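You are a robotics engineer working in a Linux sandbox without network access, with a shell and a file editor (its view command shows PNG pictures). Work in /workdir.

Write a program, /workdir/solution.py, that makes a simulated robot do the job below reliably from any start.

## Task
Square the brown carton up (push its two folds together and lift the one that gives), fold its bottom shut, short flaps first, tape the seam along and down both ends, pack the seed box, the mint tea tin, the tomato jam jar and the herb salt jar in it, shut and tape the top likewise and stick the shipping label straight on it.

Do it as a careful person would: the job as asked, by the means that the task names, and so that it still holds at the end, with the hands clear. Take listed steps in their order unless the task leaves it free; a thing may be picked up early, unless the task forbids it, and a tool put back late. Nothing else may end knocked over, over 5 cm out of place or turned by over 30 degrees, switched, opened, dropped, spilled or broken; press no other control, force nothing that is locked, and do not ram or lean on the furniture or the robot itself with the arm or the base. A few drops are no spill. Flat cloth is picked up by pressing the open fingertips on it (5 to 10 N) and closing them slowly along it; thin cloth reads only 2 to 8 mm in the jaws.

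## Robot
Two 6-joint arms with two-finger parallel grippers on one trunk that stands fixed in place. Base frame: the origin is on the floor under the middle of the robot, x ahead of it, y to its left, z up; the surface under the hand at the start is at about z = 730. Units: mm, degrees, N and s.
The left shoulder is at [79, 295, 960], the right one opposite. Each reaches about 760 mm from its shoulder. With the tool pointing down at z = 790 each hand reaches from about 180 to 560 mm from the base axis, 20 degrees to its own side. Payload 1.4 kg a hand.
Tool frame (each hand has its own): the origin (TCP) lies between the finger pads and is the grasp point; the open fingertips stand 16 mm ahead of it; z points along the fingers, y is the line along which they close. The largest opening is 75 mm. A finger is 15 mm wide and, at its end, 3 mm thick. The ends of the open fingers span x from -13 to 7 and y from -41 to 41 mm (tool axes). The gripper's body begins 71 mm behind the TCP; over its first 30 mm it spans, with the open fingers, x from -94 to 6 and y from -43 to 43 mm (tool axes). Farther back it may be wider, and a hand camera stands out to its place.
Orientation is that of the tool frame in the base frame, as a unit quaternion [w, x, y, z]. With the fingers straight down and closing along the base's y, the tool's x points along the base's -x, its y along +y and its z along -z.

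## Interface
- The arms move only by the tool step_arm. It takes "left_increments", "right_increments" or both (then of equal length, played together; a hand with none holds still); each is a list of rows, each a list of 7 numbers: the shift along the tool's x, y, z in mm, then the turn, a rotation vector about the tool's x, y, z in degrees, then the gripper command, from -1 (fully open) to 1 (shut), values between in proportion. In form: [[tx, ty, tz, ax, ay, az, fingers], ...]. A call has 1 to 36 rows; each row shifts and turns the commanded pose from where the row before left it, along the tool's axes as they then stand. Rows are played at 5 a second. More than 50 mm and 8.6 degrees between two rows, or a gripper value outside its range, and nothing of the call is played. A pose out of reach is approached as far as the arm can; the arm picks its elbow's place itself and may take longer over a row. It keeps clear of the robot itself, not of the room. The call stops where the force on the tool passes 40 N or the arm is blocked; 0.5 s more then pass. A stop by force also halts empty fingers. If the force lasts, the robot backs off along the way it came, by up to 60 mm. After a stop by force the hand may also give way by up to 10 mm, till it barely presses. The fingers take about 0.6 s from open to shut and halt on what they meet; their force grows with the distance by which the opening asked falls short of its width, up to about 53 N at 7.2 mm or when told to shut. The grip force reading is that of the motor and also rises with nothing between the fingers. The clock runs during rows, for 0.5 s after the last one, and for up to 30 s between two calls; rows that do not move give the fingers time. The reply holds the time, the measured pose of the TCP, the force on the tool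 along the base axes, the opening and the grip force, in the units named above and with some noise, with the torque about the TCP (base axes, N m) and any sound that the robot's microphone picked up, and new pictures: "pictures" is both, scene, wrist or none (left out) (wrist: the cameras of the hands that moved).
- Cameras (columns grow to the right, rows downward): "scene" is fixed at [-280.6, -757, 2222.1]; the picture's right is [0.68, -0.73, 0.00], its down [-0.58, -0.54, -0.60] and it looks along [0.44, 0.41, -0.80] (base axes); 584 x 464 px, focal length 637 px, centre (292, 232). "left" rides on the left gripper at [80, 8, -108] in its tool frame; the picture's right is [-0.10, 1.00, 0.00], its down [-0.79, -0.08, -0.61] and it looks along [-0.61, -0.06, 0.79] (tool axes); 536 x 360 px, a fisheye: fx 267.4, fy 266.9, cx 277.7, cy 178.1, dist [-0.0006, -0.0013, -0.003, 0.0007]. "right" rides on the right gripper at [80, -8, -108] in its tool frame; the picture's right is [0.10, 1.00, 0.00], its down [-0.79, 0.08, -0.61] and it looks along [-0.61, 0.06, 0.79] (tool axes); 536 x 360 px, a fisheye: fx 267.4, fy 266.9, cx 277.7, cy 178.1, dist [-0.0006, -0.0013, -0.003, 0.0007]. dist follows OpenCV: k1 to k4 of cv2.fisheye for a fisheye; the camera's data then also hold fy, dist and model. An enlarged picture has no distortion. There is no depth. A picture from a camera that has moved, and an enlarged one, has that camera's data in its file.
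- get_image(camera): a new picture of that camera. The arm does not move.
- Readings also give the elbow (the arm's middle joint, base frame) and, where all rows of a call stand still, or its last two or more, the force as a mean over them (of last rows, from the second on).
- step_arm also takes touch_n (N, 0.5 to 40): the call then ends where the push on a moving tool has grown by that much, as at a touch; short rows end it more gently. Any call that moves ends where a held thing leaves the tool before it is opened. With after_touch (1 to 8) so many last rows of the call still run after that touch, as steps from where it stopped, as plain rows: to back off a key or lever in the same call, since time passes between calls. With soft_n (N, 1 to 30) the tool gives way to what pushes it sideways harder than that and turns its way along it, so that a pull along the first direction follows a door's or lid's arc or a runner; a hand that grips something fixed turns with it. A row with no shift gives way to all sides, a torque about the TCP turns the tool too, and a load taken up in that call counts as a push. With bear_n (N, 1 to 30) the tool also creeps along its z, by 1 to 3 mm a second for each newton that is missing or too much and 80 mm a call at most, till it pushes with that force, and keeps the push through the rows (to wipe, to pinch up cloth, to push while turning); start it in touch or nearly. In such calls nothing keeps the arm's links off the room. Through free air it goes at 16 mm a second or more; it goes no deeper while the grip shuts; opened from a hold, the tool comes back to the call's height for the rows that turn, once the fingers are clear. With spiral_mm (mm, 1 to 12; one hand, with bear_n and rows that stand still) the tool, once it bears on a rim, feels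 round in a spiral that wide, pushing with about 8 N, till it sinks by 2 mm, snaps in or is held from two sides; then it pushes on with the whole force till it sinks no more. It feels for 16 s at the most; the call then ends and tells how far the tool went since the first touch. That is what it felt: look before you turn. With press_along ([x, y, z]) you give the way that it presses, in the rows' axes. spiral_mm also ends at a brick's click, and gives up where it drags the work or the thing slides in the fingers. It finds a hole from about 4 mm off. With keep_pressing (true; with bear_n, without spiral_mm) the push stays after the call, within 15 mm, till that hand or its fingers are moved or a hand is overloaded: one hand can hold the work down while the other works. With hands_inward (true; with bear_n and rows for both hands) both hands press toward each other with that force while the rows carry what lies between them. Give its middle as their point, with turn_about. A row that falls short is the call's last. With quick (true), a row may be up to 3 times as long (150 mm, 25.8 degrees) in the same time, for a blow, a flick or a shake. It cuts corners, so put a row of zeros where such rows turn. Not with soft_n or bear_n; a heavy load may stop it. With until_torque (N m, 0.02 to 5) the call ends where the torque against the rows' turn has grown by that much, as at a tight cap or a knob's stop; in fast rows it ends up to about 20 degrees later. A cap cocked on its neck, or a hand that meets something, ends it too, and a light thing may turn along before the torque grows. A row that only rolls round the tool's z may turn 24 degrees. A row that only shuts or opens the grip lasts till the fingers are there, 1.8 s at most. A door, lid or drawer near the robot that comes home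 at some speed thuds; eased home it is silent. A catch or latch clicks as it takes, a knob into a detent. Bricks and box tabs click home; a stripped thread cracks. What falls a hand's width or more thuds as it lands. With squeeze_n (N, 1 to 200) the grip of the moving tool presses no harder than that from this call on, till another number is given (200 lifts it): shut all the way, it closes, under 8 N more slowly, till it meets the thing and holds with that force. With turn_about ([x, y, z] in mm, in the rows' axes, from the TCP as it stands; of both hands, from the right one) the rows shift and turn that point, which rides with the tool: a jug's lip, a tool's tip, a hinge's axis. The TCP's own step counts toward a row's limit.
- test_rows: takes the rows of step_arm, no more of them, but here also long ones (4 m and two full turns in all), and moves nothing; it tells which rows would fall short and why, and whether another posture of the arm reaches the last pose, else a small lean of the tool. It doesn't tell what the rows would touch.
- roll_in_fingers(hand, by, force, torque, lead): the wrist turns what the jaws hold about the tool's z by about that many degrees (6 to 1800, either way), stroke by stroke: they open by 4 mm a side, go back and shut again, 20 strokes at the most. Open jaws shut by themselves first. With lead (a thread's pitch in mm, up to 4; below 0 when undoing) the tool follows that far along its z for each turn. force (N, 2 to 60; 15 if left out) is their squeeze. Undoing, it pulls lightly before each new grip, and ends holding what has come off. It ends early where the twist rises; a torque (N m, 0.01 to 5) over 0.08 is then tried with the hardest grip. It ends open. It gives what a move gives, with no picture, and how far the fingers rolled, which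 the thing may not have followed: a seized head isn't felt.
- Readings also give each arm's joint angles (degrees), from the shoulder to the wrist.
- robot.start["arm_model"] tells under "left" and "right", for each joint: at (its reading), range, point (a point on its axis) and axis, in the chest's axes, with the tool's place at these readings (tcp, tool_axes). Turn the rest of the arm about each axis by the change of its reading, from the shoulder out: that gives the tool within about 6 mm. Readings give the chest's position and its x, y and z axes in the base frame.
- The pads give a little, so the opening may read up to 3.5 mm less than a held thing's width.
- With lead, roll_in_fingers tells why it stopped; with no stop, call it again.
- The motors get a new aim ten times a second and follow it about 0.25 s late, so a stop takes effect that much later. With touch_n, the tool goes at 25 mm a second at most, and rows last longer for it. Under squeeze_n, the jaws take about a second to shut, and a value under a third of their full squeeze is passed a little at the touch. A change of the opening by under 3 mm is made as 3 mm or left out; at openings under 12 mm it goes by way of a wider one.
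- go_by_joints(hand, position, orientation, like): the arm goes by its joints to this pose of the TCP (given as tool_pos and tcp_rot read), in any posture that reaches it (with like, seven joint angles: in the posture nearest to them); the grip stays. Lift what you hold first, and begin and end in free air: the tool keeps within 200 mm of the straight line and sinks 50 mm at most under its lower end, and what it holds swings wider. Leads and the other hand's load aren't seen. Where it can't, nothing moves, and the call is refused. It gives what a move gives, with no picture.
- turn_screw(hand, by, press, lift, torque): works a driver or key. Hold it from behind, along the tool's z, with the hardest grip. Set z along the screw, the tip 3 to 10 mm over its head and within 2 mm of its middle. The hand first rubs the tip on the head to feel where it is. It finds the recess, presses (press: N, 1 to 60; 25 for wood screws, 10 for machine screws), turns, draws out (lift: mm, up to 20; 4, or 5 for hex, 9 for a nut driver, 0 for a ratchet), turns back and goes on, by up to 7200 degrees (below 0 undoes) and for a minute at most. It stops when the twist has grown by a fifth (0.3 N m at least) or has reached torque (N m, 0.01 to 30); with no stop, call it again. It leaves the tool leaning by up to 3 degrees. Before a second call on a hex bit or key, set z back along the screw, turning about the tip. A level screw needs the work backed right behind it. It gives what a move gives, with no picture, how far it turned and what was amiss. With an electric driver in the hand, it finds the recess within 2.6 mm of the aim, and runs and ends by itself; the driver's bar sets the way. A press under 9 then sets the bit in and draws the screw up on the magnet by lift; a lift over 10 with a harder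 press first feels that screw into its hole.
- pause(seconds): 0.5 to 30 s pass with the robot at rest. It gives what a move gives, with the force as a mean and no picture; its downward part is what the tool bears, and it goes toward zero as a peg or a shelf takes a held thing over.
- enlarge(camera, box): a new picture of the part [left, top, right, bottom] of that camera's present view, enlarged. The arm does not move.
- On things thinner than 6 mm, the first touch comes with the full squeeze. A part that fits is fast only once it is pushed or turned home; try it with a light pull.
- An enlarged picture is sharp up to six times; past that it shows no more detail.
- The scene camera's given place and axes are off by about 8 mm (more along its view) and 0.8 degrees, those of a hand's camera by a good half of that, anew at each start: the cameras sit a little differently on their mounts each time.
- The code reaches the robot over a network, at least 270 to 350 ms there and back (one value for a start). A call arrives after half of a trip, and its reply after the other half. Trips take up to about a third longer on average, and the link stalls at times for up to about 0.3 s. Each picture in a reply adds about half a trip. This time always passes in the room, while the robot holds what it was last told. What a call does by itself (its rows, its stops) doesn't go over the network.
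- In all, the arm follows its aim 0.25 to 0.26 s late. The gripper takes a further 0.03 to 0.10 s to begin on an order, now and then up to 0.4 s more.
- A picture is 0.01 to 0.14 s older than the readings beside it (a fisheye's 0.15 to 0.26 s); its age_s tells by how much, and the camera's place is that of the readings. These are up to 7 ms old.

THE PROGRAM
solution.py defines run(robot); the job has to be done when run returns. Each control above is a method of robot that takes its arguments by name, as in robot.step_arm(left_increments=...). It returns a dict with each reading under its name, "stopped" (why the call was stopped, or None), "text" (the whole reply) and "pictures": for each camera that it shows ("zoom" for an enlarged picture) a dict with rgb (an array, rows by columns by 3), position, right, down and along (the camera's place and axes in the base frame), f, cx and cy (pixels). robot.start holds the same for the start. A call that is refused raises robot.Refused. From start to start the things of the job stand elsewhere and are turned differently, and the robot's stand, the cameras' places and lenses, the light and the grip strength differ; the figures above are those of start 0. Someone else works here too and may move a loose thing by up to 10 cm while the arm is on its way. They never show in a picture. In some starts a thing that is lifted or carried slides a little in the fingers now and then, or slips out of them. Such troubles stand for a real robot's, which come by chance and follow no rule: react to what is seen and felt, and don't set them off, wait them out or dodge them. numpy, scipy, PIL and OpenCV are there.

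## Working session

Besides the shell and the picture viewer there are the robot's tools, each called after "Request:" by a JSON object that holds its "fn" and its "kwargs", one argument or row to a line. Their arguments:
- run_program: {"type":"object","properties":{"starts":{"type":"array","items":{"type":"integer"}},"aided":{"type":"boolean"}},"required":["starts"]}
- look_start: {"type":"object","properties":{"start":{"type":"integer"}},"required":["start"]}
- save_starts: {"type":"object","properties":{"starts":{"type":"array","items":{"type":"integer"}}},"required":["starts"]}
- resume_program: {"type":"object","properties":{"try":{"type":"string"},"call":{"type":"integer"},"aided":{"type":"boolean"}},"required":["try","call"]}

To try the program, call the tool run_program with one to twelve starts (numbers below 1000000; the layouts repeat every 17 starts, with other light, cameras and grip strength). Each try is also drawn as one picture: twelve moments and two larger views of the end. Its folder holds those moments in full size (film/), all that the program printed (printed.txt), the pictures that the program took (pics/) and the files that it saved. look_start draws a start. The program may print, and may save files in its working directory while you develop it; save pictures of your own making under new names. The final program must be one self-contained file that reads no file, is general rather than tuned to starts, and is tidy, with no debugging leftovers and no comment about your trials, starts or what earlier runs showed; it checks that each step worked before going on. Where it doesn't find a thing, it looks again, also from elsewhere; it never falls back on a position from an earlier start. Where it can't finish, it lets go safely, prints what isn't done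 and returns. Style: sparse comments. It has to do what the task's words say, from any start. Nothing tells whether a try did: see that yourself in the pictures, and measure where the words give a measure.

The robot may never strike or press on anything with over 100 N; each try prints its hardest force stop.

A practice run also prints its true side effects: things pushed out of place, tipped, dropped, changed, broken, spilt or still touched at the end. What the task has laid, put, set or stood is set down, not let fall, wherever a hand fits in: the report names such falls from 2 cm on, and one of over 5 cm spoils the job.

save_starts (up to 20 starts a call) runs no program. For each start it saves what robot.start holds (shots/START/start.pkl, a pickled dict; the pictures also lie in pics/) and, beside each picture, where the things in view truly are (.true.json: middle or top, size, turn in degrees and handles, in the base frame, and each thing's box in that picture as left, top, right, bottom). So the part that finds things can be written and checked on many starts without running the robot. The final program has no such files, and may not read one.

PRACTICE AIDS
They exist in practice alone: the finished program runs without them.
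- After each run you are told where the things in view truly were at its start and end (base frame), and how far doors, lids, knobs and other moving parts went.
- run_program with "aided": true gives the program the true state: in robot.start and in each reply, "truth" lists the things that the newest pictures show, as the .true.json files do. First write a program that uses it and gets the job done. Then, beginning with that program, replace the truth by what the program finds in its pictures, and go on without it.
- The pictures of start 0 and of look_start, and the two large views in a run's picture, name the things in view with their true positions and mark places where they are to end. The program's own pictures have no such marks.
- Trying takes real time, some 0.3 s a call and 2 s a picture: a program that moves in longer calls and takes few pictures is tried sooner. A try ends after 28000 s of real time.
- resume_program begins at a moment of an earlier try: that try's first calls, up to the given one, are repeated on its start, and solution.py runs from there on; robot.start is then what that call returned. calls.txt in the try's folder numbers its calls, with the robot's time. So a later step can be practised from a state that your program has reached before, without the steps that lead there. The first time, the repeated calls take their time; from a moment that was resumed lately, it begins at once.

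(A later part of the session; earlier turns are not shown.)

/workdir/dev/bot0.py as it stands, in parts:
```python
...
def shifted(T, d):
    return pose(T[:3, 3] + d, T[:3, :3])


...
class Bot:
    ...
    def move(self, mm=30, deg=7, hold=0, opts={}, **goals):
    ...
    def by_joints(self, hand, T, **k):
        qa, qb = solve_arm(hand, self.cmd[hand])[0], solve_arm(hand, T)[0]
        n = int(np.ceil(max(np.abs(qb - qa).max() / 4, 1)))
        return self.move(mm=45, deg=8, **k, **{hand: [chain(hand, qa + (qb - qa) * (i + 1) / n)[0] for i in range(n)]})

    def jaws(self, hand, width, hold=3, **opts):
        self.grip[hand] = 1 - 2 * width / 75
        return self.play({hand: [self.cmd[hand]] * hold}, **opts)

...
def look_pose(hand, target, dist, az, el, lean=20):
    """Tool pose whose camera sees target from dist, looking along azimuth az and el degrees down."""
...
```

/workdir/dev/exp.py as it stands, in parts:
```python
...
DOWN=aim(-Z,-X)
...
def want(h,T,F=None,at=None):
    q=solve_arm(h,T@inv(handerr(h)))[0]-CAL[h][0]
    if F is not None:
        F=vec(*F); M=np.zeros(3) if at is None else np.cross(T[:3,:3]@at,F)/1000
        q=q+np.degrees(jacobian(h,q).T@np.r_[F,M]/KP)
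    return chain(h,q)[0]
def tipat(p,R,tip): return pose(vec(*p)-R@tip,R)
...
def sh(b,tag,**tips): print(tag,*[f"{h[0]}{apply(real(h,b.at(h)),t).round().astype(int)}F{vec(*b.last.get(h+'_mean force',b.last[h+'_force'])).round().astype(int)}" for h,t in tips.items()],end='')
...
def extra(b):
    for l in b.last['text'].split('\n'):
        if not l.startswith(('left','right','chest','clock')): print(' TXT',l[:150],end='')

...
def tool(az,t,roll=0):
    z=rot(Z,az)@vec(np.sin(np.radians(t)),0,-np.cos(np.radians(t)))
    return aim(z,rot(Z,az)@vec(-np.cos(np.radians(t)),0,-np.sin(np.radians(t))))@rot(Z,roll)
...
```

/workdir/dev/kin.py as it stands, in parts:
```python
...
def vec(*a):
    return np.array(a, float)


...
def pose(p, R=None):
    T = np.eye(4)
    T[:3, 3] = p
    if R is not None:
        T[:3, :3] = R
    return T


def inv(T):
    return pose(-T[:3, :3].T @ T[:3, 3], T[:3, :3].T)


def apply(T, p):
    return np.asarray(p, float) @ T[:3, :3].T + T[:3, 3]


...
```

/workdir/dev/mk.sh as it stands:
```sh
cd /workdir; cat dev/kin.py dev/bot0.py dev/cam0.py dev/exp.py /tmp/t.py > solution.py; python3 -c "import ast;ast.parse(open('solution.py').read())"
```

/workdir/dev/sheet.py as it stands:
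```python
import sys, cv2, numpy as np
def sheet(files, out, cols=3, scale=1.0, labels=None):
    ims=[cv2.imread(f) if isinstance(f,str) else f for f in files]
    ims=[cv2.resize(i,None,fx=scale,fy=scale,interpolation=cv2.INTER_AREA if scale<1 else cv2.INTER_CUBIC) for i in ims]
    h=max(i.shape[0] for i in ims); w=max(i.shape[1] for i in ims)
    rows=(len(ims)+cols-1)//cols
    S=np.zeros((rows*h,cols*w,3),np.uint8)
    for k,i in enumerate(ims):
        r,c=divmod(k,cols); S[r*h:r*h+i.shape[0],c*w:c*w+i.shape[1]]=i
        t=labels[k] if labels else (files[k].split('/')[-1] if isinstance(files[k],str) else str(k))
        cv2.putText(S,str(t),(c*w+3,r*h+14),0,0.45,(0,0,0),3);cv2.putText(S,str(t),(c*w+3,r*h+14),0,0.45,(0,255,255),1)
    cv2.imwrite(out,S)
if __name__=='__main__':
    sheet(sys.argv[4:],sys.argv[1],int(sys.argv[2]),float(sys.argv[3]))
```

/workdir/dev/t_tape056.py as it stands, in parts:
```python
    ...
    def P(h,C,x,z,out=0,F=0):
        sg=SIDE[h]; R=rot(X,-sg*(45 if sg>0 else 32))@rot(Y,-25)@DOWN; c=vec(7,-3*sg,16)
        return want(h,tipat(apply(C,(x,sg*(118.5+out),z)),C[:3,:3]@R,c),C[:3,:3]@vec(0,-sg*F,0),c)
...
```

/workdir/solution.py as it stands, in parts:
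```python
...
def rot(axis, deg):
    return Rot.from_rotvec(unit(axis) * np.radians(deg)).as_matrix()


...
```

```bash
cd /workdir
cp /tmp/t.py dev/t_flip057.py
for r in 017 018 019 037 038 045; do echo "=== $r"; awk '/^FROM|^def main/{f=1} f' runs/${r}_start4/solution.py | cut -c1-260; done
```

```text
=== 017
def main(b):
    C=pose((410,-137,730))
    RL=lambda t: C[:3,:3]@rot(X,-t)@rot(Y,-10)@DOWN
    RR=lambda t: C[:3,:3]@rot(X,t)@rot(Y,-10)@DOWN
    tl,tr=vec(4,-3,16),vec(4,3,16)
    L=lambda y,z,t,F=None: want('left',tipat(apply(C,(0,y,z)),RL(t),tl),F,tl)
    R=lambda y,z,t,F=None: want('right',tipat(apply(C,(0,y,z)),RR(t),tr),F,tr)
    S=lambda tag='': print(tag,*[f"{h[0]} {apply(real(h,b.at(h)),t)[1:]-C[1:3,3]} {vec(*b.last.get(h+'_mean force',b.last[h+'_force']))[1:]}" for h,t in (('left',tl),('right',tr))],end='')
    def TR(): 
        r=b.robot.get_image(camera='scene'); T={t['name']:t for t in r['truth']}; b.w=[T[k]['now'] for k in ('brown carton left wall','brown carton right wall') if k in T][0]; c=T['brown carton']; print(' w',b.w,c['centre'],c['yaw'],c['tilt'])
    b.grip['left']=b.grip['right']=1
    b.move(left=L(123,100,15),right=R(-281,100,8))
    b.move(left=L(123,8,15),right=R(-281,8,8),hold=2)
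    b.move(left=L(123,2,15),right=R(-281,0,8),hold=3,mm=5)
    b.move(right=R(-281,0,8,(0,0,-12)),hold=3,mm=5)
    b.move(left=L(100,2,15),hold=3,mm=5);S();TR()
    b.move(left=L(106,2,15,(0,-10,0)),right=R(-281,0,8,(0,7,-12)),hold=3,mm=5);S();TR()
    b.move(left=[L(106,20,18,(0,-10,0.5)),L(104,45,33,(0,-10,0))],hold=3,mm=5,deg=3);S();TR()
    for F in range(20,46,3):
        b.move(left=L(104,45,33,(0,-F,-0.11*F)),right=R(-281,0,8,(0,0.7*F,-12)),mm=5,hold=3);S(F);TR()
        if b.w>6: break
    else: return
    yh=-121
    for a,c,F,u,t in ((12,0,14,33,8),(10,10,12,30,12),(5,22,10,22,20),(0,32,8,15,25),(0,45,6,15,25),(0,60,4,18,25),(0,75,3,25,25),(0,90,3,32,25)):
        A,B=np.radians(a),np.radians(c)
        b.move(left=L(yh+230*np.cos(A),230*np.sin(A)-1,u,(0,-F,0)),right=R(yh-160*np.cos(B)-3*np.sin(B),160*np.sin(B)-3-8*np.sin(B),t,(0,F,0)),mm=8,deg=3,hold=3);S((a,c));TR()
    b.move(right=shifted(b.cmd['right'],vec(0,-30,0)),mm=4,hold=3);S();TR()
    b.move(right=shifted(b.cmd['right'],vec(0,-30,0)),mm=4,hold=3);S();TR()
=== 018
FROM='017_start4'
def main(b):
    C=pose((410,-137,730))
    RL=lambda t: C[:3,:3]@rot(X,-t)@rot(Y,-10)@DOWN
    RR=lambda t: C[:3,:3]@rot(X,t)@rot(Y,-10)@DOWN
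    tl,tr=vec(4,-3,16),vec(4,3,16)
    L=lambda y,z,t,F=None: want('left',tipat(apply(C,(0,y,z)),RL(t),tl),F,tl)
    R=lambda y,z,t,F=None: want('right',tipat(apply(C,(0,y,z)),RR(t),tr),F,tr)
    S=lambda tag='': print(tag,*[f"{h[0]} {apply(real(h,b.at(h)),t)[1:]-C[1:3,3]} {vec(*b.last.get(h+'_mean force',b.last[h+'_force']))[1:]}" for h,t in (('left',tl),('right',tr))],end='')
    def TR(): 
        r=b.robot.get_image(camera='scene'); T={t['name']:t for t in r['truth']}; b.w=[T[k]['now'] for k in ('brown carton left wall','brown carton right wall') if k in T][0]; c=T.get('brown carton'); print(' w',b.w,c and (c['centre'],c['yaw'],c['tilt']))
    yh=-118
    def go(a,c,F,u,t):
        A,B=np.radians(a),np.radians(c)
        pl,pr=vec(yh+230*np.cos(A),230*np.sin(A)),vec(yh-160*np.cos(B),160*np.sin(B)); d=unit(pr-pl)
        b.move(left=L(pl[0]-3,pl[1]-3-a/5,u,(0,*d*F)),right=R(pr[0]-5,pr[1]-9,t,(0,*-d*F)),mm=8,deg=3,hold=3);S((a,c));TR()
    for v in ((0,75,6,25,15),(12,72,6,32,15),(25,70,6,38,15),(30,80,6,42,12),(33,90,6,45,10),(25,85,4,42,10),(15,85,3,42,10),(8,82,2,40,10),(0,82,1,36,10),(0,75,0,36,10),(0,60,0,36,10),(0,45,0,36,10)): go(*v)
=== 019
FROM='018_start4'
def main(b):
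    C=pose((410,-137,730))
    RL=lambda t: C[:3,:3]@rot(X,-t)@rot(Y,-10)@DOWN
    RR=lambda t: C[:3,:3]@rot(X,t)@rot(Y,-10)@DOWN
    tl,tr=vec(4,-3,16),vec(4,3,16)
    L=lambda y,z,t,F=None: want('left',tipat(apply(C,(0,y,z)),RL(t),tl),F,tl)
    R=lambda y,z,t,F=None: want('right',tipat(apply(C,(0,y,z)),RR(t),tr),F,tr)
    yh=-118
    def go(a,c,F,u,t,show=1):
        A,B=np.radians(a),np.radians(c)
        pl,pr=vec(yh+230*np.cos(A),230*np.sin(A)),vec(yh-160*np.cos(B),160*np.sin(B)); d=unit(pr-pl)
        b.move(left=L(pl[0]-3,pl[1]-3-a/5,u,(0,*d*F)),right=R(pr[0]-5,pr[1]-9,t,(0,*-d*F)),mm=8,deg=3,hold=3*show)
        if show: sh(b,(a,c),left=tl,right=tr);look(b)
    go(35,98,5,50,10);go(36,105,5,52,10)
    for v in ((33,90,4,48,10),(25,85,4,42,10),(15,85,3,42,10),(6,85,2,40,10)): go(*v,0)
    go(0,82,0,36,10);go(0,65,0,36,10)
    b.move(left=L(150,120,36),right=R(-230,200,10));look(b)
=== 037
FROM='019_start4'
def main(b):
    psi=np.radians(60); z=vec(np.cos(psi),-np.sin(psi),0); R0=aim(z,np.cross(Z,z)); y0=-165.5
    def T(th,xp,t=None,back=0,up=0):
        t=np.clip(th,28,80) if t is None else t
        H=vec(xp,y0+25,730+up)+rot(Y,th)@(-181,0,165.25)
        return want('left',pose(H+rot(Y,t)@(vec(-66,0,0)-z*back),rot(Y,t)@R0))
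    A=lambda back,up=0: want('left',pose(vec(291,y0+25,895+up)-rot(Y,28)@z*back,rot(Y,28)@R0))
    b.grip['left']=-1
    b.move(right=want('right',pose((330,-420,960),DOWN)),left=shifted(b.cmd['left'],vec(-40,60,80)))
    b.by_joints('left',A(70,80))
    b.move(left=[A(70),A(0)],mm=15,hold=3)
    b.play({'left':[blend(A(0),T(0,538.5),k/4) for k in (0,1,2,3,4,4,4)]},grips={'left':[-.6,-.2,.2,.6,1]});
    b.move(left=[T(10,538),T(20,535),T(30,525,up=8),T(40,490,45,up=15),T(50,440,60,up=18),T(60,390,72,up=22),T(70,347,80,up=25)],mm=20,hold=1)
    b.move(left=[T(72,347,80,up=6)],mm=8,hold=2);sh(b,72,left=vec(0,0,0));box(b)
    b.jaws('left',24,hold=4)
    b.move(left=[T(80,347,up=3),T(90,347,up=3)],mm=10,hold=1)
    b.jaws('left',45,hold=3)
    b.move(left=T(90,347,back=60,up=20),mm=15,hold=0);box(b)
    C=frame(b,907.5); print(C[:3,3])
    def P(h,a,r=62,up=0):
        s=SIDE[h]; A=np.radians(a); t=np.interp(a,[0,60,90,135],[46,44,40,34])
        n=vec(0,s*np.cos(A),np.sin(A))
        R=rot(n,4)@rot(X,-s*t)@aim(-Z,s*Y)
        tip=min((vec(-8,0,16),vec(7,0,16)),key=lambda v:(R@v)@n)
        p=vec(0,s*115,up)+r*vec(0,-s*np.sin(A),np.cos(A))+3.5*n
        return want(h,tipat(apply(C,p),C[:3,:3]@R,tip))
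    def go(*A,hold=2,**k): b.move(mm=10,deg=5,hold=hold,**{h:[P(h,a,**k) for a in A] for h in SIDE})
    b.grip['left']=b.grip['right']=1-2*40/75
    tip=vec(0,0,16)
    b.move(left=shifted(b.cmd['left'],vec(-20,60,20)))
    b.by_joints('left',P('left',-25,up=40));b.by_joints('right',P('right',-25,up=40))
    go(-20)
    for a in ((0,15,30),(45,60),(75,90)): go(*a);sh(b,a[-1],left=tip,right=tip);box(b)
    go(70,45,20,0,hold=0);box(b,'rel')
=== 038
FROM='037_start4'
def main(b):
    box(b)
    C=frame(b,907.5); print(C[:3,3])
    def P(h,a,r=62,up=0):
        s=SIDE[h]; A=np.radians(a); t=np.interp(a,[0,60,90,135],[44,44,40,34])
        n=vec(0,s*np.cos(A),np.sin(A))
        R=rot(n,4 if s>0 else np.interp(a,[0,60],[12,4]))@rot(X,-s*t)@aim(-Z,s*Y)
        tip=min((vec(-8,0,16),vec(7,0,16)),key=lambda v:(R@v)@n)
        p=vec(0,s*115,up)+r*vec(0,-s*np.sin(A),np.cos(A))+3.5*n
        return want(h,tipat(apply(C,p),C[:3,:3]@R,tip))
    def go(*A,hold=2,**k): b.move(mm=10,deg=5,hold=hold,**{h:[P(h,a,**k) for a in A] for h in SIDE})
    b.grip['left']=b.grip['right']=1-2*40/75
    tip=vec(-8,0,16)
    b.move(left=shifted(b.cmd['left'],vec(-20,60,20)))
    b.by_joints('left',P('left',-25,up=30));b.by_joints('right',P('right',-20,up=10))
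    go(-15);sh(b,'',left=tip,right=tip)
    for a in ((0,15),(30,),(45,60),(75,90)): go(*a);sh(b,a[-1],left=tip,right=tip);box(b)
    go(70,45,20,0,hold=0);box(b,'rel')
=== 045
FROM='038_start4'
def main(b):
    box(b)
    C=frame(b,911); C7=C.copy(); C[:3,:3]=rot(Z,5); tip=vec(4,0,16)
    def go(*A,hold=2,**k): b.move(mm=12,deg=5,hold=hold,**{h:[short_pose(C,h,a,**k) for a in A] for h in SIDE})
    def s(tag): sh(b,tag,left=tip,right=tip);box(b,zoom=[150,60,420,330])
    go(30,60,90,115,hold=0);go(80,50,hold=0)
    C=C7
    b.grip['left']=-0.6; b.grip['right']=1
    def K(a,back=0,F=None,r=47):
        R=C[:3,:3]@rot(Y,-a)@tool(-90,75)
        p=apply(C,vec(80,80,0)+rot(Y,-a)@vec(1.75,0,r))
        return want('left',shifted(tipat(p,R,vec(7,0,16)),-R[:,2]*back),F)
    def Q(a,r=58,up=0,F=None,y=48):
        p=vec(-80,y,up)+rot(Y,a)@vec(-3.5,0,r); c=vec(7,-22,16)
        return want('left',tipat(apply(C,p),C[:3,:3]@tool(-90,58),c),F,c)
    def I(z,t=39,F=None):
        return want('right',tipat(apply(C,(-24,0,z)),C[:3,:3]@tool(88,t,180),vec(-52,0,-22)),F,vec(-52,0,-22))
    def J(z,F=None): return want('right',tipat(apply(C,(28,-15,z)),C[:3,:3]@tool(88,29,180),vec(-8,0,16)),F,vec(-8,0,16))
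    b.move(left=shifted(b.cmd['left'],vec(0,60,60)),right=tipat(apply(C,(0,-110,115)),tool(72,42),tip))
    b.move(left=K(-4,70))
    b.by_joints('right',I(110))
    b.move(left=K(-4),right=I(50),mm=15,hold=1)
    b.jaws('left',0,hold=4)
    b.move(right=I(-8),left=K(0),mm=10,hold=2)
    b.move(left=[K(a) for a in (10,20,30,45)],mm=8,deg=5,hold=1);s(45)
    b.move(right=[I(40),I(85)],mm=15,hold=0)
    b.move(left=[K(a) for a in (55,65,78)],right=[I(85),J(70),J(50)],mm=15,deg=5,hold=1)
    b.move(right=J(13),mm=8,hold=2);s('over')
    b.jaws('left',14,hold=3)
    b.move(left=K(78,60),mm=15)
    b.grip['left']=1-2*44/75
    b.move(right=[J(3.5),J(3.5,(-3,0,-24))],left=[K(78,80),shifted(K(40,80),vec(-60,0,50))],hold=0)
    b.move(left=[Q(-10,up=60,y=120),Q(-10,up=50)],hold=0)
    b.move(left=Q(-10),mm=12,hold=2);s('pin')
    b.move(left=[Q(0)]+[Q(a,F=(6,0,-3)) for a in (10,20)],mm=8,hold=2);s('f20')
    b.move(left=[Q(a,F=(4,0,-5)) for a in (30,45)]+[Q(a,F=(2,0,-6)) for a in (60,75)]+[Q(90,F=(0,0,-12)),Q(90,F=(0,0,-25))],mm=8,hold=2);s('f90')
    b.move(right=J(60),hold=1);s('free')
```

```bash
cd /workdir; python3 - <<'E'
import json
for f in ('shots/4/pics/000_scene.true.json',):
    import glob
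    for g in glob.glob('shots/4/pics/*.true.json'):
        for t in json.load(open(g)) if isinstance(json.load(open(g)),list) else json.load(open(g)).get('things',[]):
            if 'label' in t['name']: print(g[-22:],t)
E
cat > /tmp/t.py <<'E'
FROM='056_start4'
def main(b):
    tip=vec(0,0,16)
    def s(tag,cam='scene',zoom=None):
        sh(b,tag,left=tip);extra(b);r=b.robot.enlarge(camera=cam,box=zoom) if zoom else b.robot.get_image(camera=cam)
        print(b.last['left_width'],*[(t['centre'],t['yaw'],t['tilt']) for t in r['truth'] if t['name']=='shipping label'])
    Lb=pose((545,128,805))
    g=vec(-27,38,0); R=tool(-65,68,90); H=tipat(g,R,vec(0,0,10))
    def A(F,back=0,d=(0,0,0)): return want('left',shifted(F@H@pose((0,0,-back)),vec(*d)))
    b.grip['left']=1-2*26/75
    b.move(left=shifted(b.cmd['left'],vec(0,0,60)))
    b.by_joints('left',A(Lb,70,(0,0,80)))
    b.move(left=A(Lb,70,(-15,0,-22)),hold=2);s('pre','left')
    b.move(left=A(Lb,0),mm=8,hold=2);s('in','left')
    b.jaws('left',0,hold=4);s('shut','left')
    b.move(left=A(Lb,0,(0,0,15)),mm=4,hold=1);s('15','left')
    b.move(left=A(Lb,0,(5,0,40)),mm=5,hold=1);s('40','left')
    b.move(left=A(Lb,0,(0,0,100)),mm=8,hold=3);s('100','left');s('100','scene',[250,80,400,200])
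    C=pose((408,-167,914.5),rot(Z,40)); P=C@pose((-41,0,0))
    b.by_joints('right',look_pose('right',apply(P,(0,0,20)),230,100,30)[1])
    b.move(left=[A(Lb,0,(-40,-30,170)),A(P,0,(0,0,50))],hold=3);s('over','right')
    b.move(left=A(P,0,(0,0,20)),mm=5,hold=2);s('20','right')
    b.move(left=A(P,0,(0,0,5)),mm=4,hold=2);s('5','right')
    Rr=lambda x,y,z,F=None: want('right',tipat(apply(P,(x,y,z)),tool(45,28),vec(7,0,16)),F,vec(7,0,16))
    b.grip['right']=1
    b.by_joints('right',Rr(5,-25,50))
    b.move(right=[Rr(5,-25,0),Rr(5,-25,0,(0,0,-8))],mm=8,hold=2);s('press','left')
    b.jaws('left',10,hold=3)
    b.move(left=A(P,15,(-10,-8,-3)),mm=4,hold=1);s('out1','left')
    b.move(left=A(P,50,(-25,-20,-5)),mm=6,hold=1);s('out2','left')
    b.move(right=Rr(5,-25,70),left=A(P,90,(-25,-20,30)),hold=2);s('end','left');s('end','right')
E
sh dev/mk.sh; python3 dev/dry.py 056_start4 149
```

```text
cs/000_scene.true.json {'name': 'shipping label', 'centre': [545.0, 128.0, 805.0], 'size': [76.0, 114.0, 0.0], 'yaw': -90.0, 'tilt': 0, 'foot_top_z': [804.0, 806.0], 'box': [286, 158, 334, 182]}
cs/000_right.true.json {'name': 'shipping label', 'centre': [545.0, 128.0, 805.0], 'size': [76.0, 114.0, 0.0], 'yaw': -90.0, 'tilt': 0, 'foot_top_z': [804.0, 806.0], 'box': [397, 207, 444, 253]}
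ics/000_left.true.json {'name': 'shipping label', 'centre': [545.0, 128.0, 805.0], 'size': [76.0, 114.0, 0.0], 'yaw': -90.0, 'tilt': 0, 'foot_top_z': [804.0, 806.0], 'box': [249, 203, 304, 249]}
IK! left (array([  -9.4,   17.2,  129.3,   -0.1,   26.5, -144.7]), np.float64(-26.67284287757829))
IK! left (array([  -9.8,   36.2,  135.5,  -24.7,   26.2, -145.4]), np.float64(-27.41769254283963))
IK! left (array([  -8.7,   36.7,  135.1,  -26.7,   26.9, -143.3]), np.float64(-25.321329094834823))
IK! left (array([   0.8,   42.1,  128.5,  -37. ,   33.3, -129.7]), np.float64(-11.723214134906016))
IK! left (array([   0.8,   41.3,  128.7,  -36.3,   33.3, -129.7]), np.float64(-11.723214134906016))
IK! left (array([   0.8,   34.1,  127.9,  -28.4,   33.2, -129.7]), np.float64(-11.748532380413991))
IK! left (array([   0.8,   32.5,  128.1,  -27. ,   33.2, -129.7]), np.float64(-11.745413688455557))
IK! right (array([-32.7,  20.3, 115.4,  89.1,  33. , 107.8]), np.float64(-1.0559829333307817)) | IK problems: 9
```

```bash
cd /workdir; sed -i 's/R=tool(-65,68,90)/R=tool(-65,62,-90)/; s/b.by_joints(.right.,look_pose(.right.,apply(P,(0,0,20)),230,100,30)\[1\])/b.by_joints("right",look_pose("right",apply(P,(0,0,20)),230,80,25)[1])/; s/tool(45,28)/tool(35,32)/' /tmp/t.py; sh dev/mk.sh; python3 dev/dry.py 056_start4 149
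```

```text
IK! left (array([ 80.6,  12.8, 113.8,   7.4, 136. , 122. ]), np.float64(-3.9515747909368457)) | IK problems: 1
```

```bash
cd /workdir; sed -i 's/P=C@pose((-41,0,0))/P=C@pose((-30,10,0),rot(Z,-15))/' /tmp/t.py; sh dev/mk.sh; python3 dev/dry.py 056_start4 149
```

```text
 | IK problems: 0
```

Request:
{"fn": "resume_program", "kwargs": {
  "try": "runs/056_start4",
  "call": 149,
  "aided": true
}}

```text
start 4: the program ran to its end; ended at 387 s after 34 calls; force stops 0; side effects: none; picture: runs/058_start4/film.png
truly, at the start (base frame, mm): brown carton middle [410.0, -137.0, 732.0], turned -90.0 degrees; seed box middle [415.0, 60.0, 745.0], turned -82.0 degrees; brown carton inside top [365.0, -137.0, 813.0], turned -90.0 degrees; mint tea tin middle [280.0, 249.0, 762.0], turned 134.0 degrees; tomato jam jar middle [281.0, 71.0, 761.0], turned -89.0 degrees; herb salt jar middle [371.0, 170.0, 759.0], turned 123.0 degrees; shipping label middle [545.0, 128.0, 805.0], turned -90.0 degrees; brown carton left bottom flap middle [323.0, -102.0, 738.0], turned to 0.0 degrees (shut 90.0, open 0.0); brown carton front bottom flap middle [319.0, -137.0, 732.0], turned to 0.0 degrees (shut 90.0, open 0.0); brown carton left wall middle [410.0, -102.0, 738.0], turned to 2.0 degrees (shut 90.0, open 0.0); brown carton back bottom flap middle [319.0, -297.0, 741.0], turned to 0.0 degrees (shut 90.0, open 0.0); brown carton left top flap middle [497.0, -102.0, 738.0], turned to 0.0 degrees (shut 90.0, open 0.0); brown carton back wall middle [410.0, -297.0, 741.0], turned to 178.0 degrees (shut 90.0, open 0.0); brown carton front top flap middle [501.0, -137.0, 732.0], turned to 0.0 degrees (shut 90.0, open 0.0); brown carton right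 bottom flap middle [323.0, -332.0, 735.0], turned to -0.0 degrees (shut 90.0, open 0.0); brown carton right wall middle [410.0, -332.0, 735.0], turned to 2.0 degrees (shut 90.0, open 0.0)
truly, at the end (base frame, mm): brown carton middle [347.0, -221.0, 861.0], turned -50.0 degrees; seed box middle [415.0, 60.0, 745.0], turned -82.0 degrees; brown carton inside top [410.0, -168.0, 906.0], turned -50.0 degrees; mint tea tin middle [280.0, 249.0, 762.0], turned 134.0 degrees; tomato jam jar middle [281.0, 71.0, 761.0], turned -89.0 degrees; herb salt jar middle [371.0, 170.0, 759.0], turned 123.0 degrees; shipping label middle [383.0, -138.0, 914.0], turned -35.0 degrees; brown carton front bottom flap middle [378.0, -194.0, 912.0], turned to 90.2 degrees (shut 90.0, open 0.0); brown carton right bottom flap middle [459.0, -225.0, 908.0], turned to 89.9 degrees (shut 90.0, open 0.0); brown carton back bottom flap middle [441.0, -141.0, 912.0], turned to 90.1 degrees (shut 90.0, open 0.0); brown carton left bottom flap middle [360.0, -110.0, 908.0], turned to 89.9 degrees (shut 90.0, open 0.0); brown carton left wall middle [334.0, -79.0, 861.0], turned to 89.9 degrees (shut 90.0, open 0.0); brown carton right wall middle [486.0, -256.0, 861.0], turned to 89.9 degrees (shut 90.0, open 0.0); brown carton front top flap middle [347.0, -221.0, 770.0], turned to 0.1 degrees (shut 90.0, open 0.0); brown carton left top flap middle [334.0, -79.0, 774.0], turned to 0.0 degrees (shut 90.0, open 0.0); brown carton right top flap middle [485.0, -256.0, 774.0], turned to 0.2 degrees (shut 90.0, open 0.0)
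truly, parts that move: brown carton left bottom flap turns from 90 (shut) to 0 (open) degrees: 0 at the start, 0 to 89.9 on the way, 89.9 at the end; brown carton front bottom flap turns from 90 (shut) to 0 (open) degrees: 0 at the start, 0 to 90.2 on the way, 90.2 at the end; brown carton left wall turns from 90 (shut) to 0 (open) degrees: 2 at the start, 2 to 89.9 on the way, 89.9 at the end; brown carton back bottom flap turns from 90 (shut) to 0 (open) degrees: 0 at the start, 0 to 90.2 on the way, 90.1 at the end; brown carton left top flap turns from 90 (shut) to 0 (open) degrees: 0 at the start, 0 to 0 on the way, 0 at the end; brown carton back wall turns from 90 (shut) to 0 (open) degrees: 178 at the start, 90.1 to 178 on the way, 90.1 at the end; brown carton front top flap turns from 90 (shut) to 0 (open) degrees: 0 at the start, -0.1 to 0.9 on the way, 0.1 at the end; brown carton right bottom flap turns from 90 (shut) to 0 (open) degrees: -0 at the start, -0 to 89.9 on the way, 89.9 at the end
resumed 324.7 324.7
pre l[479 217 813]F[0 0 1]25.8 ([545.0, 128.0, 805.0], -90.0, 0)
in l[513 162 804]F[-7  4  3]25.8 ([545.0, 128.0, 805.0], -90.0, 0)
shut l[515 159 809]F[-4  4  3]0.0 ([549.0, 125.0, 812.0], -88.0, 0)
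15 l[518 160 817]F[ 2  1 -2]0.0 ([552.0, 127.0, 816.0], -88.0, 6)
40 l[524 160 842]F[ 0  0 -2]0.0 ([556.0, 129.0, 828.0], -91.0, 25)
100 l[519 160 902]F[ 0  0 -2]0.0 ([546.0, 135.0, 875.0], -94.0, 40)
100 l[519 160 902]F[ 0  0 -2]0.0 ([546.0, 135.0, 875.0], -94.0, 40)
over l[ 341 -161  966]F[-2  2  0]0.0 ([368.0, -152.0, 947.0], 142.0, 112)
20 l[ 341 -161  935]F[0 0 2]0.0 ([361.0, -139.0, 950.0], 121.0, 125)
5 l[ 343 -163  928]F[-1  1  4]0.0 ([382.0, -146.0, 924.0], 115.0, 172)
press l[ 344 -163  928]F[0 1 3]0.0 ([382.0, -145.0, 924.0], 116.0, 173)
out1 l[ 323 -160  919]F[ 2 -2 -1]9.9 ([384.0, -138.0, 914.0], -35.0, 0)
out2 l[ 282 -153  932]F[ 1 -2 -1]9.9 ([384.0, -138.0, 914.0], -35.0, 0)
end l[ 254 -130  984]F[ 1 -1 -1]9.9 ([383.0, -138.0, 914.0], -35.0, 0)
end l[ 254 -130  984]F[ 1 -1 -1]9.9 ([383.0, -138.0, 914.0], -35.0, 0)
```

```bash
cd /workdir; python3 dev/sheet.py dev/v/a.png 4 0.75 runs/058_start4/pics/*.png; ls runs/058_start4/pics/*.png | xargs -n1 basename | tr '\n' ' '
```

```text
201_left.png 203_left.png 205_left.png 208_left.png 210_left.png 212_left.png 213_zoom.png 218_right.png 220_right.png 222_right.png 225_left.png 229_left.png 231_left.png 233_left.png 234_right.png 
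```

View /workdir/dev/v/a.png

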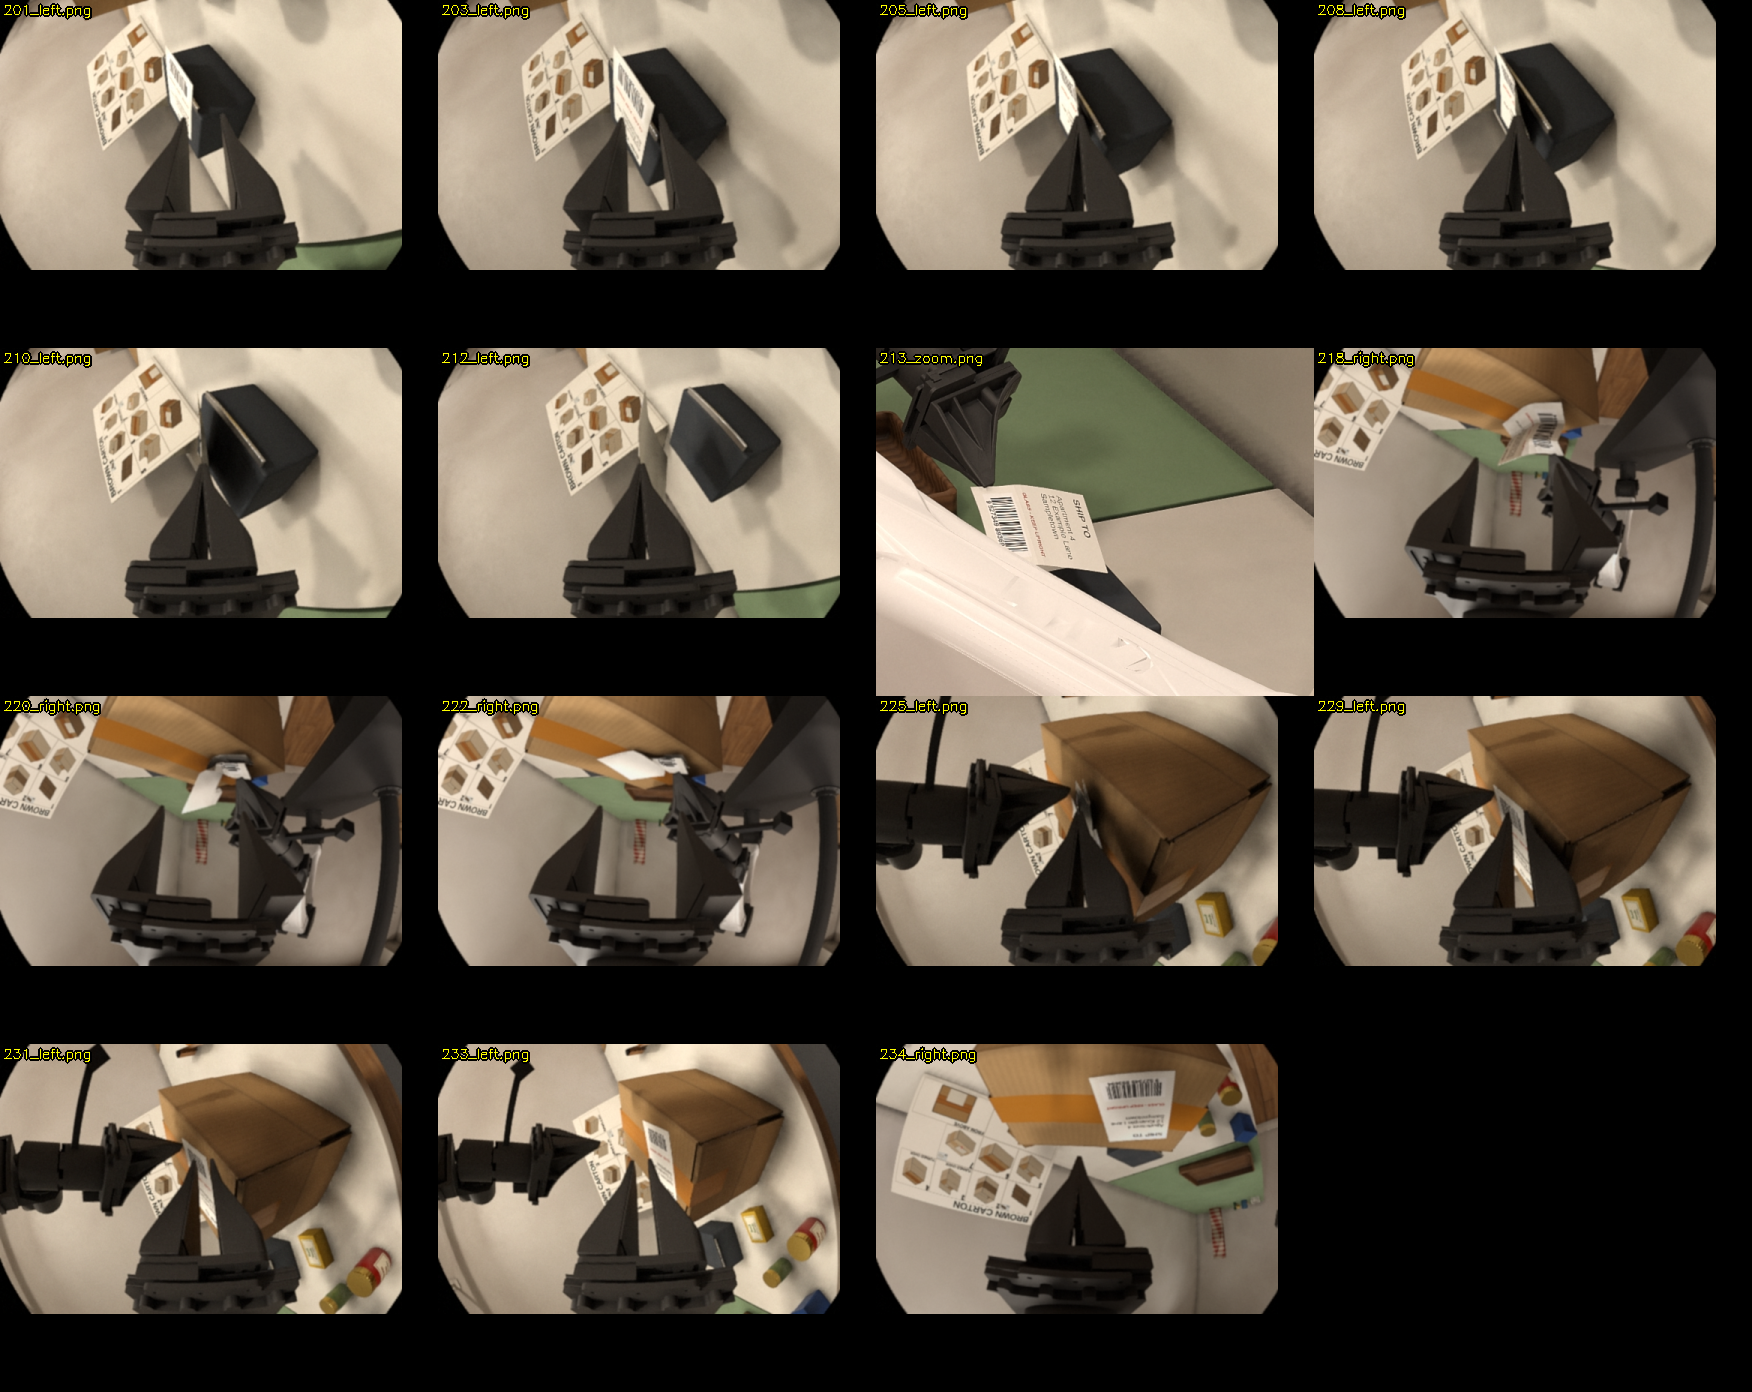

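```bash
cd /workdir
python3 - <<'E'
from PIL import Image
import glob,json
a=Image.open('runs/058_start4/film.png'); print(a.size)
w,h=a.size; top=a.crop((0,600,w,h))
c=Image.open('runs/058_start4/pics/234_right.png').crop((10,30,260,230)).rotate(180).resize((500,400),Image.LANCZOS)
o=Image.new('RGB',(w,top.size[1]+400)); o.paste(top,(0,0)); o.paste(c,(0,top.size[1]))
c=Image.open('runs/058_start4/pics/203_left.png').crop((100,40,260,220)).rotate(-90,expand=True).resize((450,400),Image.LANCZOS); o.paste(c,(520,top.size[1]))
o.save('dev/v/a.png')
E
ls dev/v | head -50
```

```text
(1280, 1000)
a.png
b.png
```

View /workdir/dev/v/a.png

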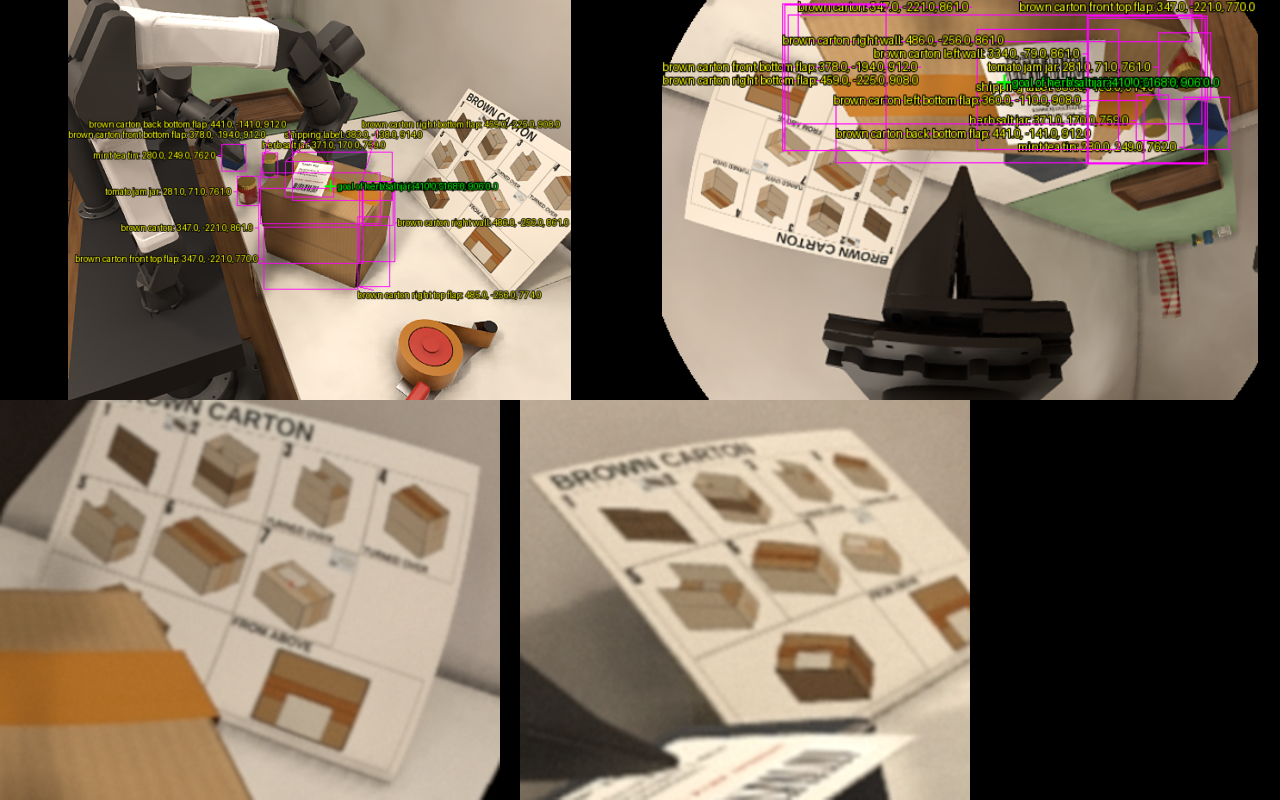

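```bash
cd /workdir; cat > /tmp/t.py <<'E'
FROM='056_start4'
def main(b):
    tip=vec(0,0,16)
    def s(tag,cam='scene',zoom=None):
        sh(b,tag,left=tip);extra(b);r=b.robot.enlarge(camera=cam,box=zoom) if zoom else b.robot.get_image(camera=cam)
        print(b.last['left_width'],*[(apply(inv(P),t['centre']),t['yaw'],t['tilt']) for t in r['truth'] if t['name']=='shipping label'])
    Lb=pose((545,128,805)); C=pose((408.5,-167.5,914.5),rot(Z,40)); P=C@pose((-40,0,0),rot(Z,-90))
    H=pose((-57+3,0,2),tool(0,63,90))
    def A(F,back=0,d=(0,0,0)): return want('left',F@pose(d)@H@pose((0,0,-back)))
    b.grip['left']=1-2*30/75
    b.move(left=shifted(b.cmd['left'],vec(0,0,60)))
    b.by_joints('left',A(Lb,0,(-40,0,110)))
    b.move(left=A(Lb,0,(-35,0,5)),hold=2);s('pre','left')
    b.move(left=A(Lb,0),mm=8,hold=2);s('in','left')
    b.jaws('left',0,hold=4)
    b.move(left=A(Lb,0,(0,0,40)),mm=5)
    b.move(left=A(Lb,0,(0,0,100)),mm=8,hold=3);s('100','left')
    b.by_joints('right',want('right',pose((470,-400,1000),DOWN)))
    b.move(left=[A(Lb,0,(-20,0,215)),A(P,0,(18,0,100))],hold=3);s('over','scene',[200,130,380,280])
    for x,z in ((18,55),(9,35),(3,15),(0,2)): b.move(left=A(P,0,(x,0,z)),mm=5,hold=2);s(z,'scene',[200,130,380,280])
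    b.grip['left']=1-2*10/75
    b.move(left=A(P,0,(0,0,7)),hold=3);s('open','scene',[200,130,380,280])
    b.move(left=A(P,0,(-25,0,8)),mm=4,hold=1);s('out','scene',[200,130,380,280])
    b.move(left=A(P,0,(-45,0,40)),mm=8,hold=1);s('out','left')
    b.grip['left']=1-2*40/75
    W=lambda x,z,F=None: want('left',tipat(apply(P,(x,0,z)),P[:3,:3]@tool(0,50),vec(7,0,16)),F,vec(7,0,16))
    b.move(left=W(45,30));b.move(left=[W(45,0),W(45,0,(0,0,-9))],mm=6,hold=1);s('w0','left')
    b.move(left=[W(-48,0,(0,0,-9))],mm=8,hold=1);s('w1','left')
    b.move(left=W(-60,80),hold=2);s('end','left');s('end','scene',[200,130,380,280])
E
sh dev/mk.sh; python3 dev/dry.py 056_start4 149
```

```text
IK! right (array([-12.2,  56.9,  15.2, 107.5,  89.8, -15.8]), np.float64(-19.523821297855108)) | IK problems: 1
```

```bash
cd /workdir; sed -i "/b.by_joints('right',want('right',pose((470/d" /tmp/t.py; sh dev/mk.sh; python3 dev/dry.py 056_start4 149
```

```text
 | IK problems: 0
```

Request:
{"fn": "resume_program", "kwargs": {
  "try": "runs/056_start4",
  "call": 149,
  "aided": true
}}

```text
start 4: the program ran to its end; ended at 381 s after 34 calls; force stops 0; side effects: none; picture: runs/059_start4/film.png
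truly, at the start (base frame, mm): brown carton middle [410.0, -137.0, 732.0], turned -90.0 degrees; seed box middle [415.0, 60.0, 745.0], turned -82.0 degrees; brown carton inside top [365.0, -137.0, 813.0], turned -90.0 degrees; mint tea tin middle [280.0, 249.0, 762.0], turned 134.0 degrees; tomato jam jar middle [281.0, 71.0, 761.0], turned -89.0 degrees; herb salt jar middle [371.0, 170.0, 759.0], turned 123.0 degrees; shipping label middle [545.0, 128.0, 805.0], turned -90.0 degrees; brown carton left bottom flap middle [323.0, -102.0, 738.0], turned to 0.0 degrees (shut 90.0, open 0.0); brown carton front bottom flap middle [319.0, -137.0, 732.0], turned to 0.0 degrees (shut 90.0, open 0.0); brown carton left wall middle [410.0, -102.0, 738.0], turned to 2.0 degrees (shut 90.0, open 0.0); brown carton back bottom flap middle [319.0, -297.0, 741.0], turned to 0.0 degrees (shut 90.0, open 0.0); brown carton left top flap middle [497.0, -102.0, 738.0], turned to 0.0 degrees (shut 90.0, open 0.0); brown carton back wall middle [410.0, -297.0, 741.0], turned to 178.0 degrees (shut 90.0, open 0.0); brown carton front top flap middle [501.0, -137.0, 732.0], turned to 0.0 degrees (shut 90.0, open 0.0); brown carton right bottom flap middle [323.0, -332.0, 735.0], turned to -0.0 degrees (shut 90.0, open 0.0); brown carton right wall middle [410.0, -332.0, 735.0], turned to 2.0 degrees (shut 90.0, open 0.0)
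truly, at the end (base frame, mm): brown carton middle [270.0, -135.0, 861.0], turned -51.0 degrees; brown carton inside top [334.0, -84.0, 906.0], turned -51.0 degrees; shipping label middle [300.0, -113.0, 914.0], turned -141.0 degrees; brown carton front bottom flap middle [302.0, -110.0, 912.0], turned to 90.1 degrees (shut 90.0, open 0.0); brown carton right bottom flap middle [381.0, -143.0, 908.0], turned to 89.8 degrees (shut 90.0, open 0.0); brown carton back bottom flap middle [366.0, -58.0, 912.0], turned to 90.1 degrees (shut 90.0, open 0.0); brown carton right wall middle [407.0, -175.0, 861.0], turned to 89.9 degrees (shut 90.0, open 0.0); red tape gun middle [438.0, -530.0, 759.0], turned 27.0 degrees; brown carton back wall middle [397.0, -33.0, 861.0], turned to 90.1 degrees (shut 90.0, open 0.0); brown carton front top flap middle [270.0, -135.0, 770.0], turned to 0.3 degrees (shut 90.0, open 0.0); brown carton right top flap middle [407.0, -175.0, 774.0], turned to 0.2 degrees (shut 90.0, open 0.0); label feeder middle [571.0, 128.0, 767.0], turned -90.0 degrees
truly, parts that move: brown carton left bottom flap turns from 90 (shut) to 0 (open) degrees: 0 at the start, 0 to 89.9 on the way, 89.9 at the end; brown carton front bottom flap turns from 90 (shut) to 0 (open) degrees: 0 at the start, 0 to 90.2 on the way, 90.1 at the end; brown carton left wall turns from 90 (shut) to 0 (open) degrees: 2 at the start, 2 to 89.9 on the way, 89.9 at the end; brown carton back bottom flap turns from 90 (shut) to 0 (open) degrees: 0 at the start, 0 to 90.2 on the way, 90.1 at the end; brown carton left top flap turns from 90 (shut) to 0 (open) degrees: 0 at the start, 0 to 0 on the way, 0 at the end; brown carton back wall turns from 90 (shut) to 0 (open) degrees: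 178 at the start, 90.1 to 178 on the way, 90.1 at the end; brown carton front top flap turns from 90 (shut) to 0 (open) degrees: 0 at the start, 0 to 0.9 on the way, 0.3 at the end; brown carton right bottom flap turns from 90 (shut) to 0 (open) degrees: -0 at the start, -0 to 89.9 on the way, 89.8 at the end
resumed 324.7 324.7
pre l[468 130 804]F[-1  1  1]30.2 (array([-138.6,  334.5, -109.5]), -90.0, 0)
in l[505 129 804]F[-2  1  2]30.2 (array([-138.6,  334.5, -109.5]), -90.0, 0)
100 l[505 129 900]F[ 0  0 -2]0.0 (array([-147.9,  326.6,  -36.5]), -90.0, 40)
over l[ 364 -174 1008]F[-1  2  0]0.0 (array([ 4.8, -6.4, 67.5]), -139.0, 41)
55 l[ 364 -175  963]F[0 0 1]0.0 (array([10.5, -7.3, 28.5]), -139.0, 32)
35 l[ 358 -168  943]F[0 0 1]0.0 (array([ 6.1, -4.9, 18.5]), -139.0, 19)
15 l[ 354 -164  923]F[1 0 2]0.0 (array([ 2.5, -4.5,  8.5]), -140.0, 1)
2 l[ 355 -166  921]F[0 2 4]0.0 (array([ 3.9, -4.4,  7.5]), -139.0, 0)
open l[ 355 -165  919]F[0 0 0]9.9 (array([ 2.5, -4.5,  3.5]), -139.0, 0)
out l[ 338 -147  919]F[ 2 -3  0]9.9 (array([-19.9,  -7.9,   3.5]), -141.0, 0)
out l[ 324 -131  949]F[ 1 -2 -1]10.1 (array([-21.4,  -8. ,  -0.5]), -141.0, 0)
w0 l[ 410 -233  916]F[ 1 -2  8]40.0 (array([-21.4,  -8. ,  -0.5]), -141.0, 0)
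w1 l[ 353 -164  917]F[ 4 -4  5]40.0 (array([-102.3,   -8. ,   -0.5]), -140.0, 0)
end l[ 342 -153  997]F[ 0  0 -1]40.0 (array([-111.5,   -8.1,   -0.5]), -141.0, 0)
end l[ 342 -153  997]F[ 0  0 -1]40.0 (array([-111.5,   -8.1,   -0.5]), -141.0, 0)
```

```bash
cd /workdir; python3 dev/sheet.py dev/v/a.png 5 0.6 runs/059_start4/pics/*.png
```

```text
(no output)
```

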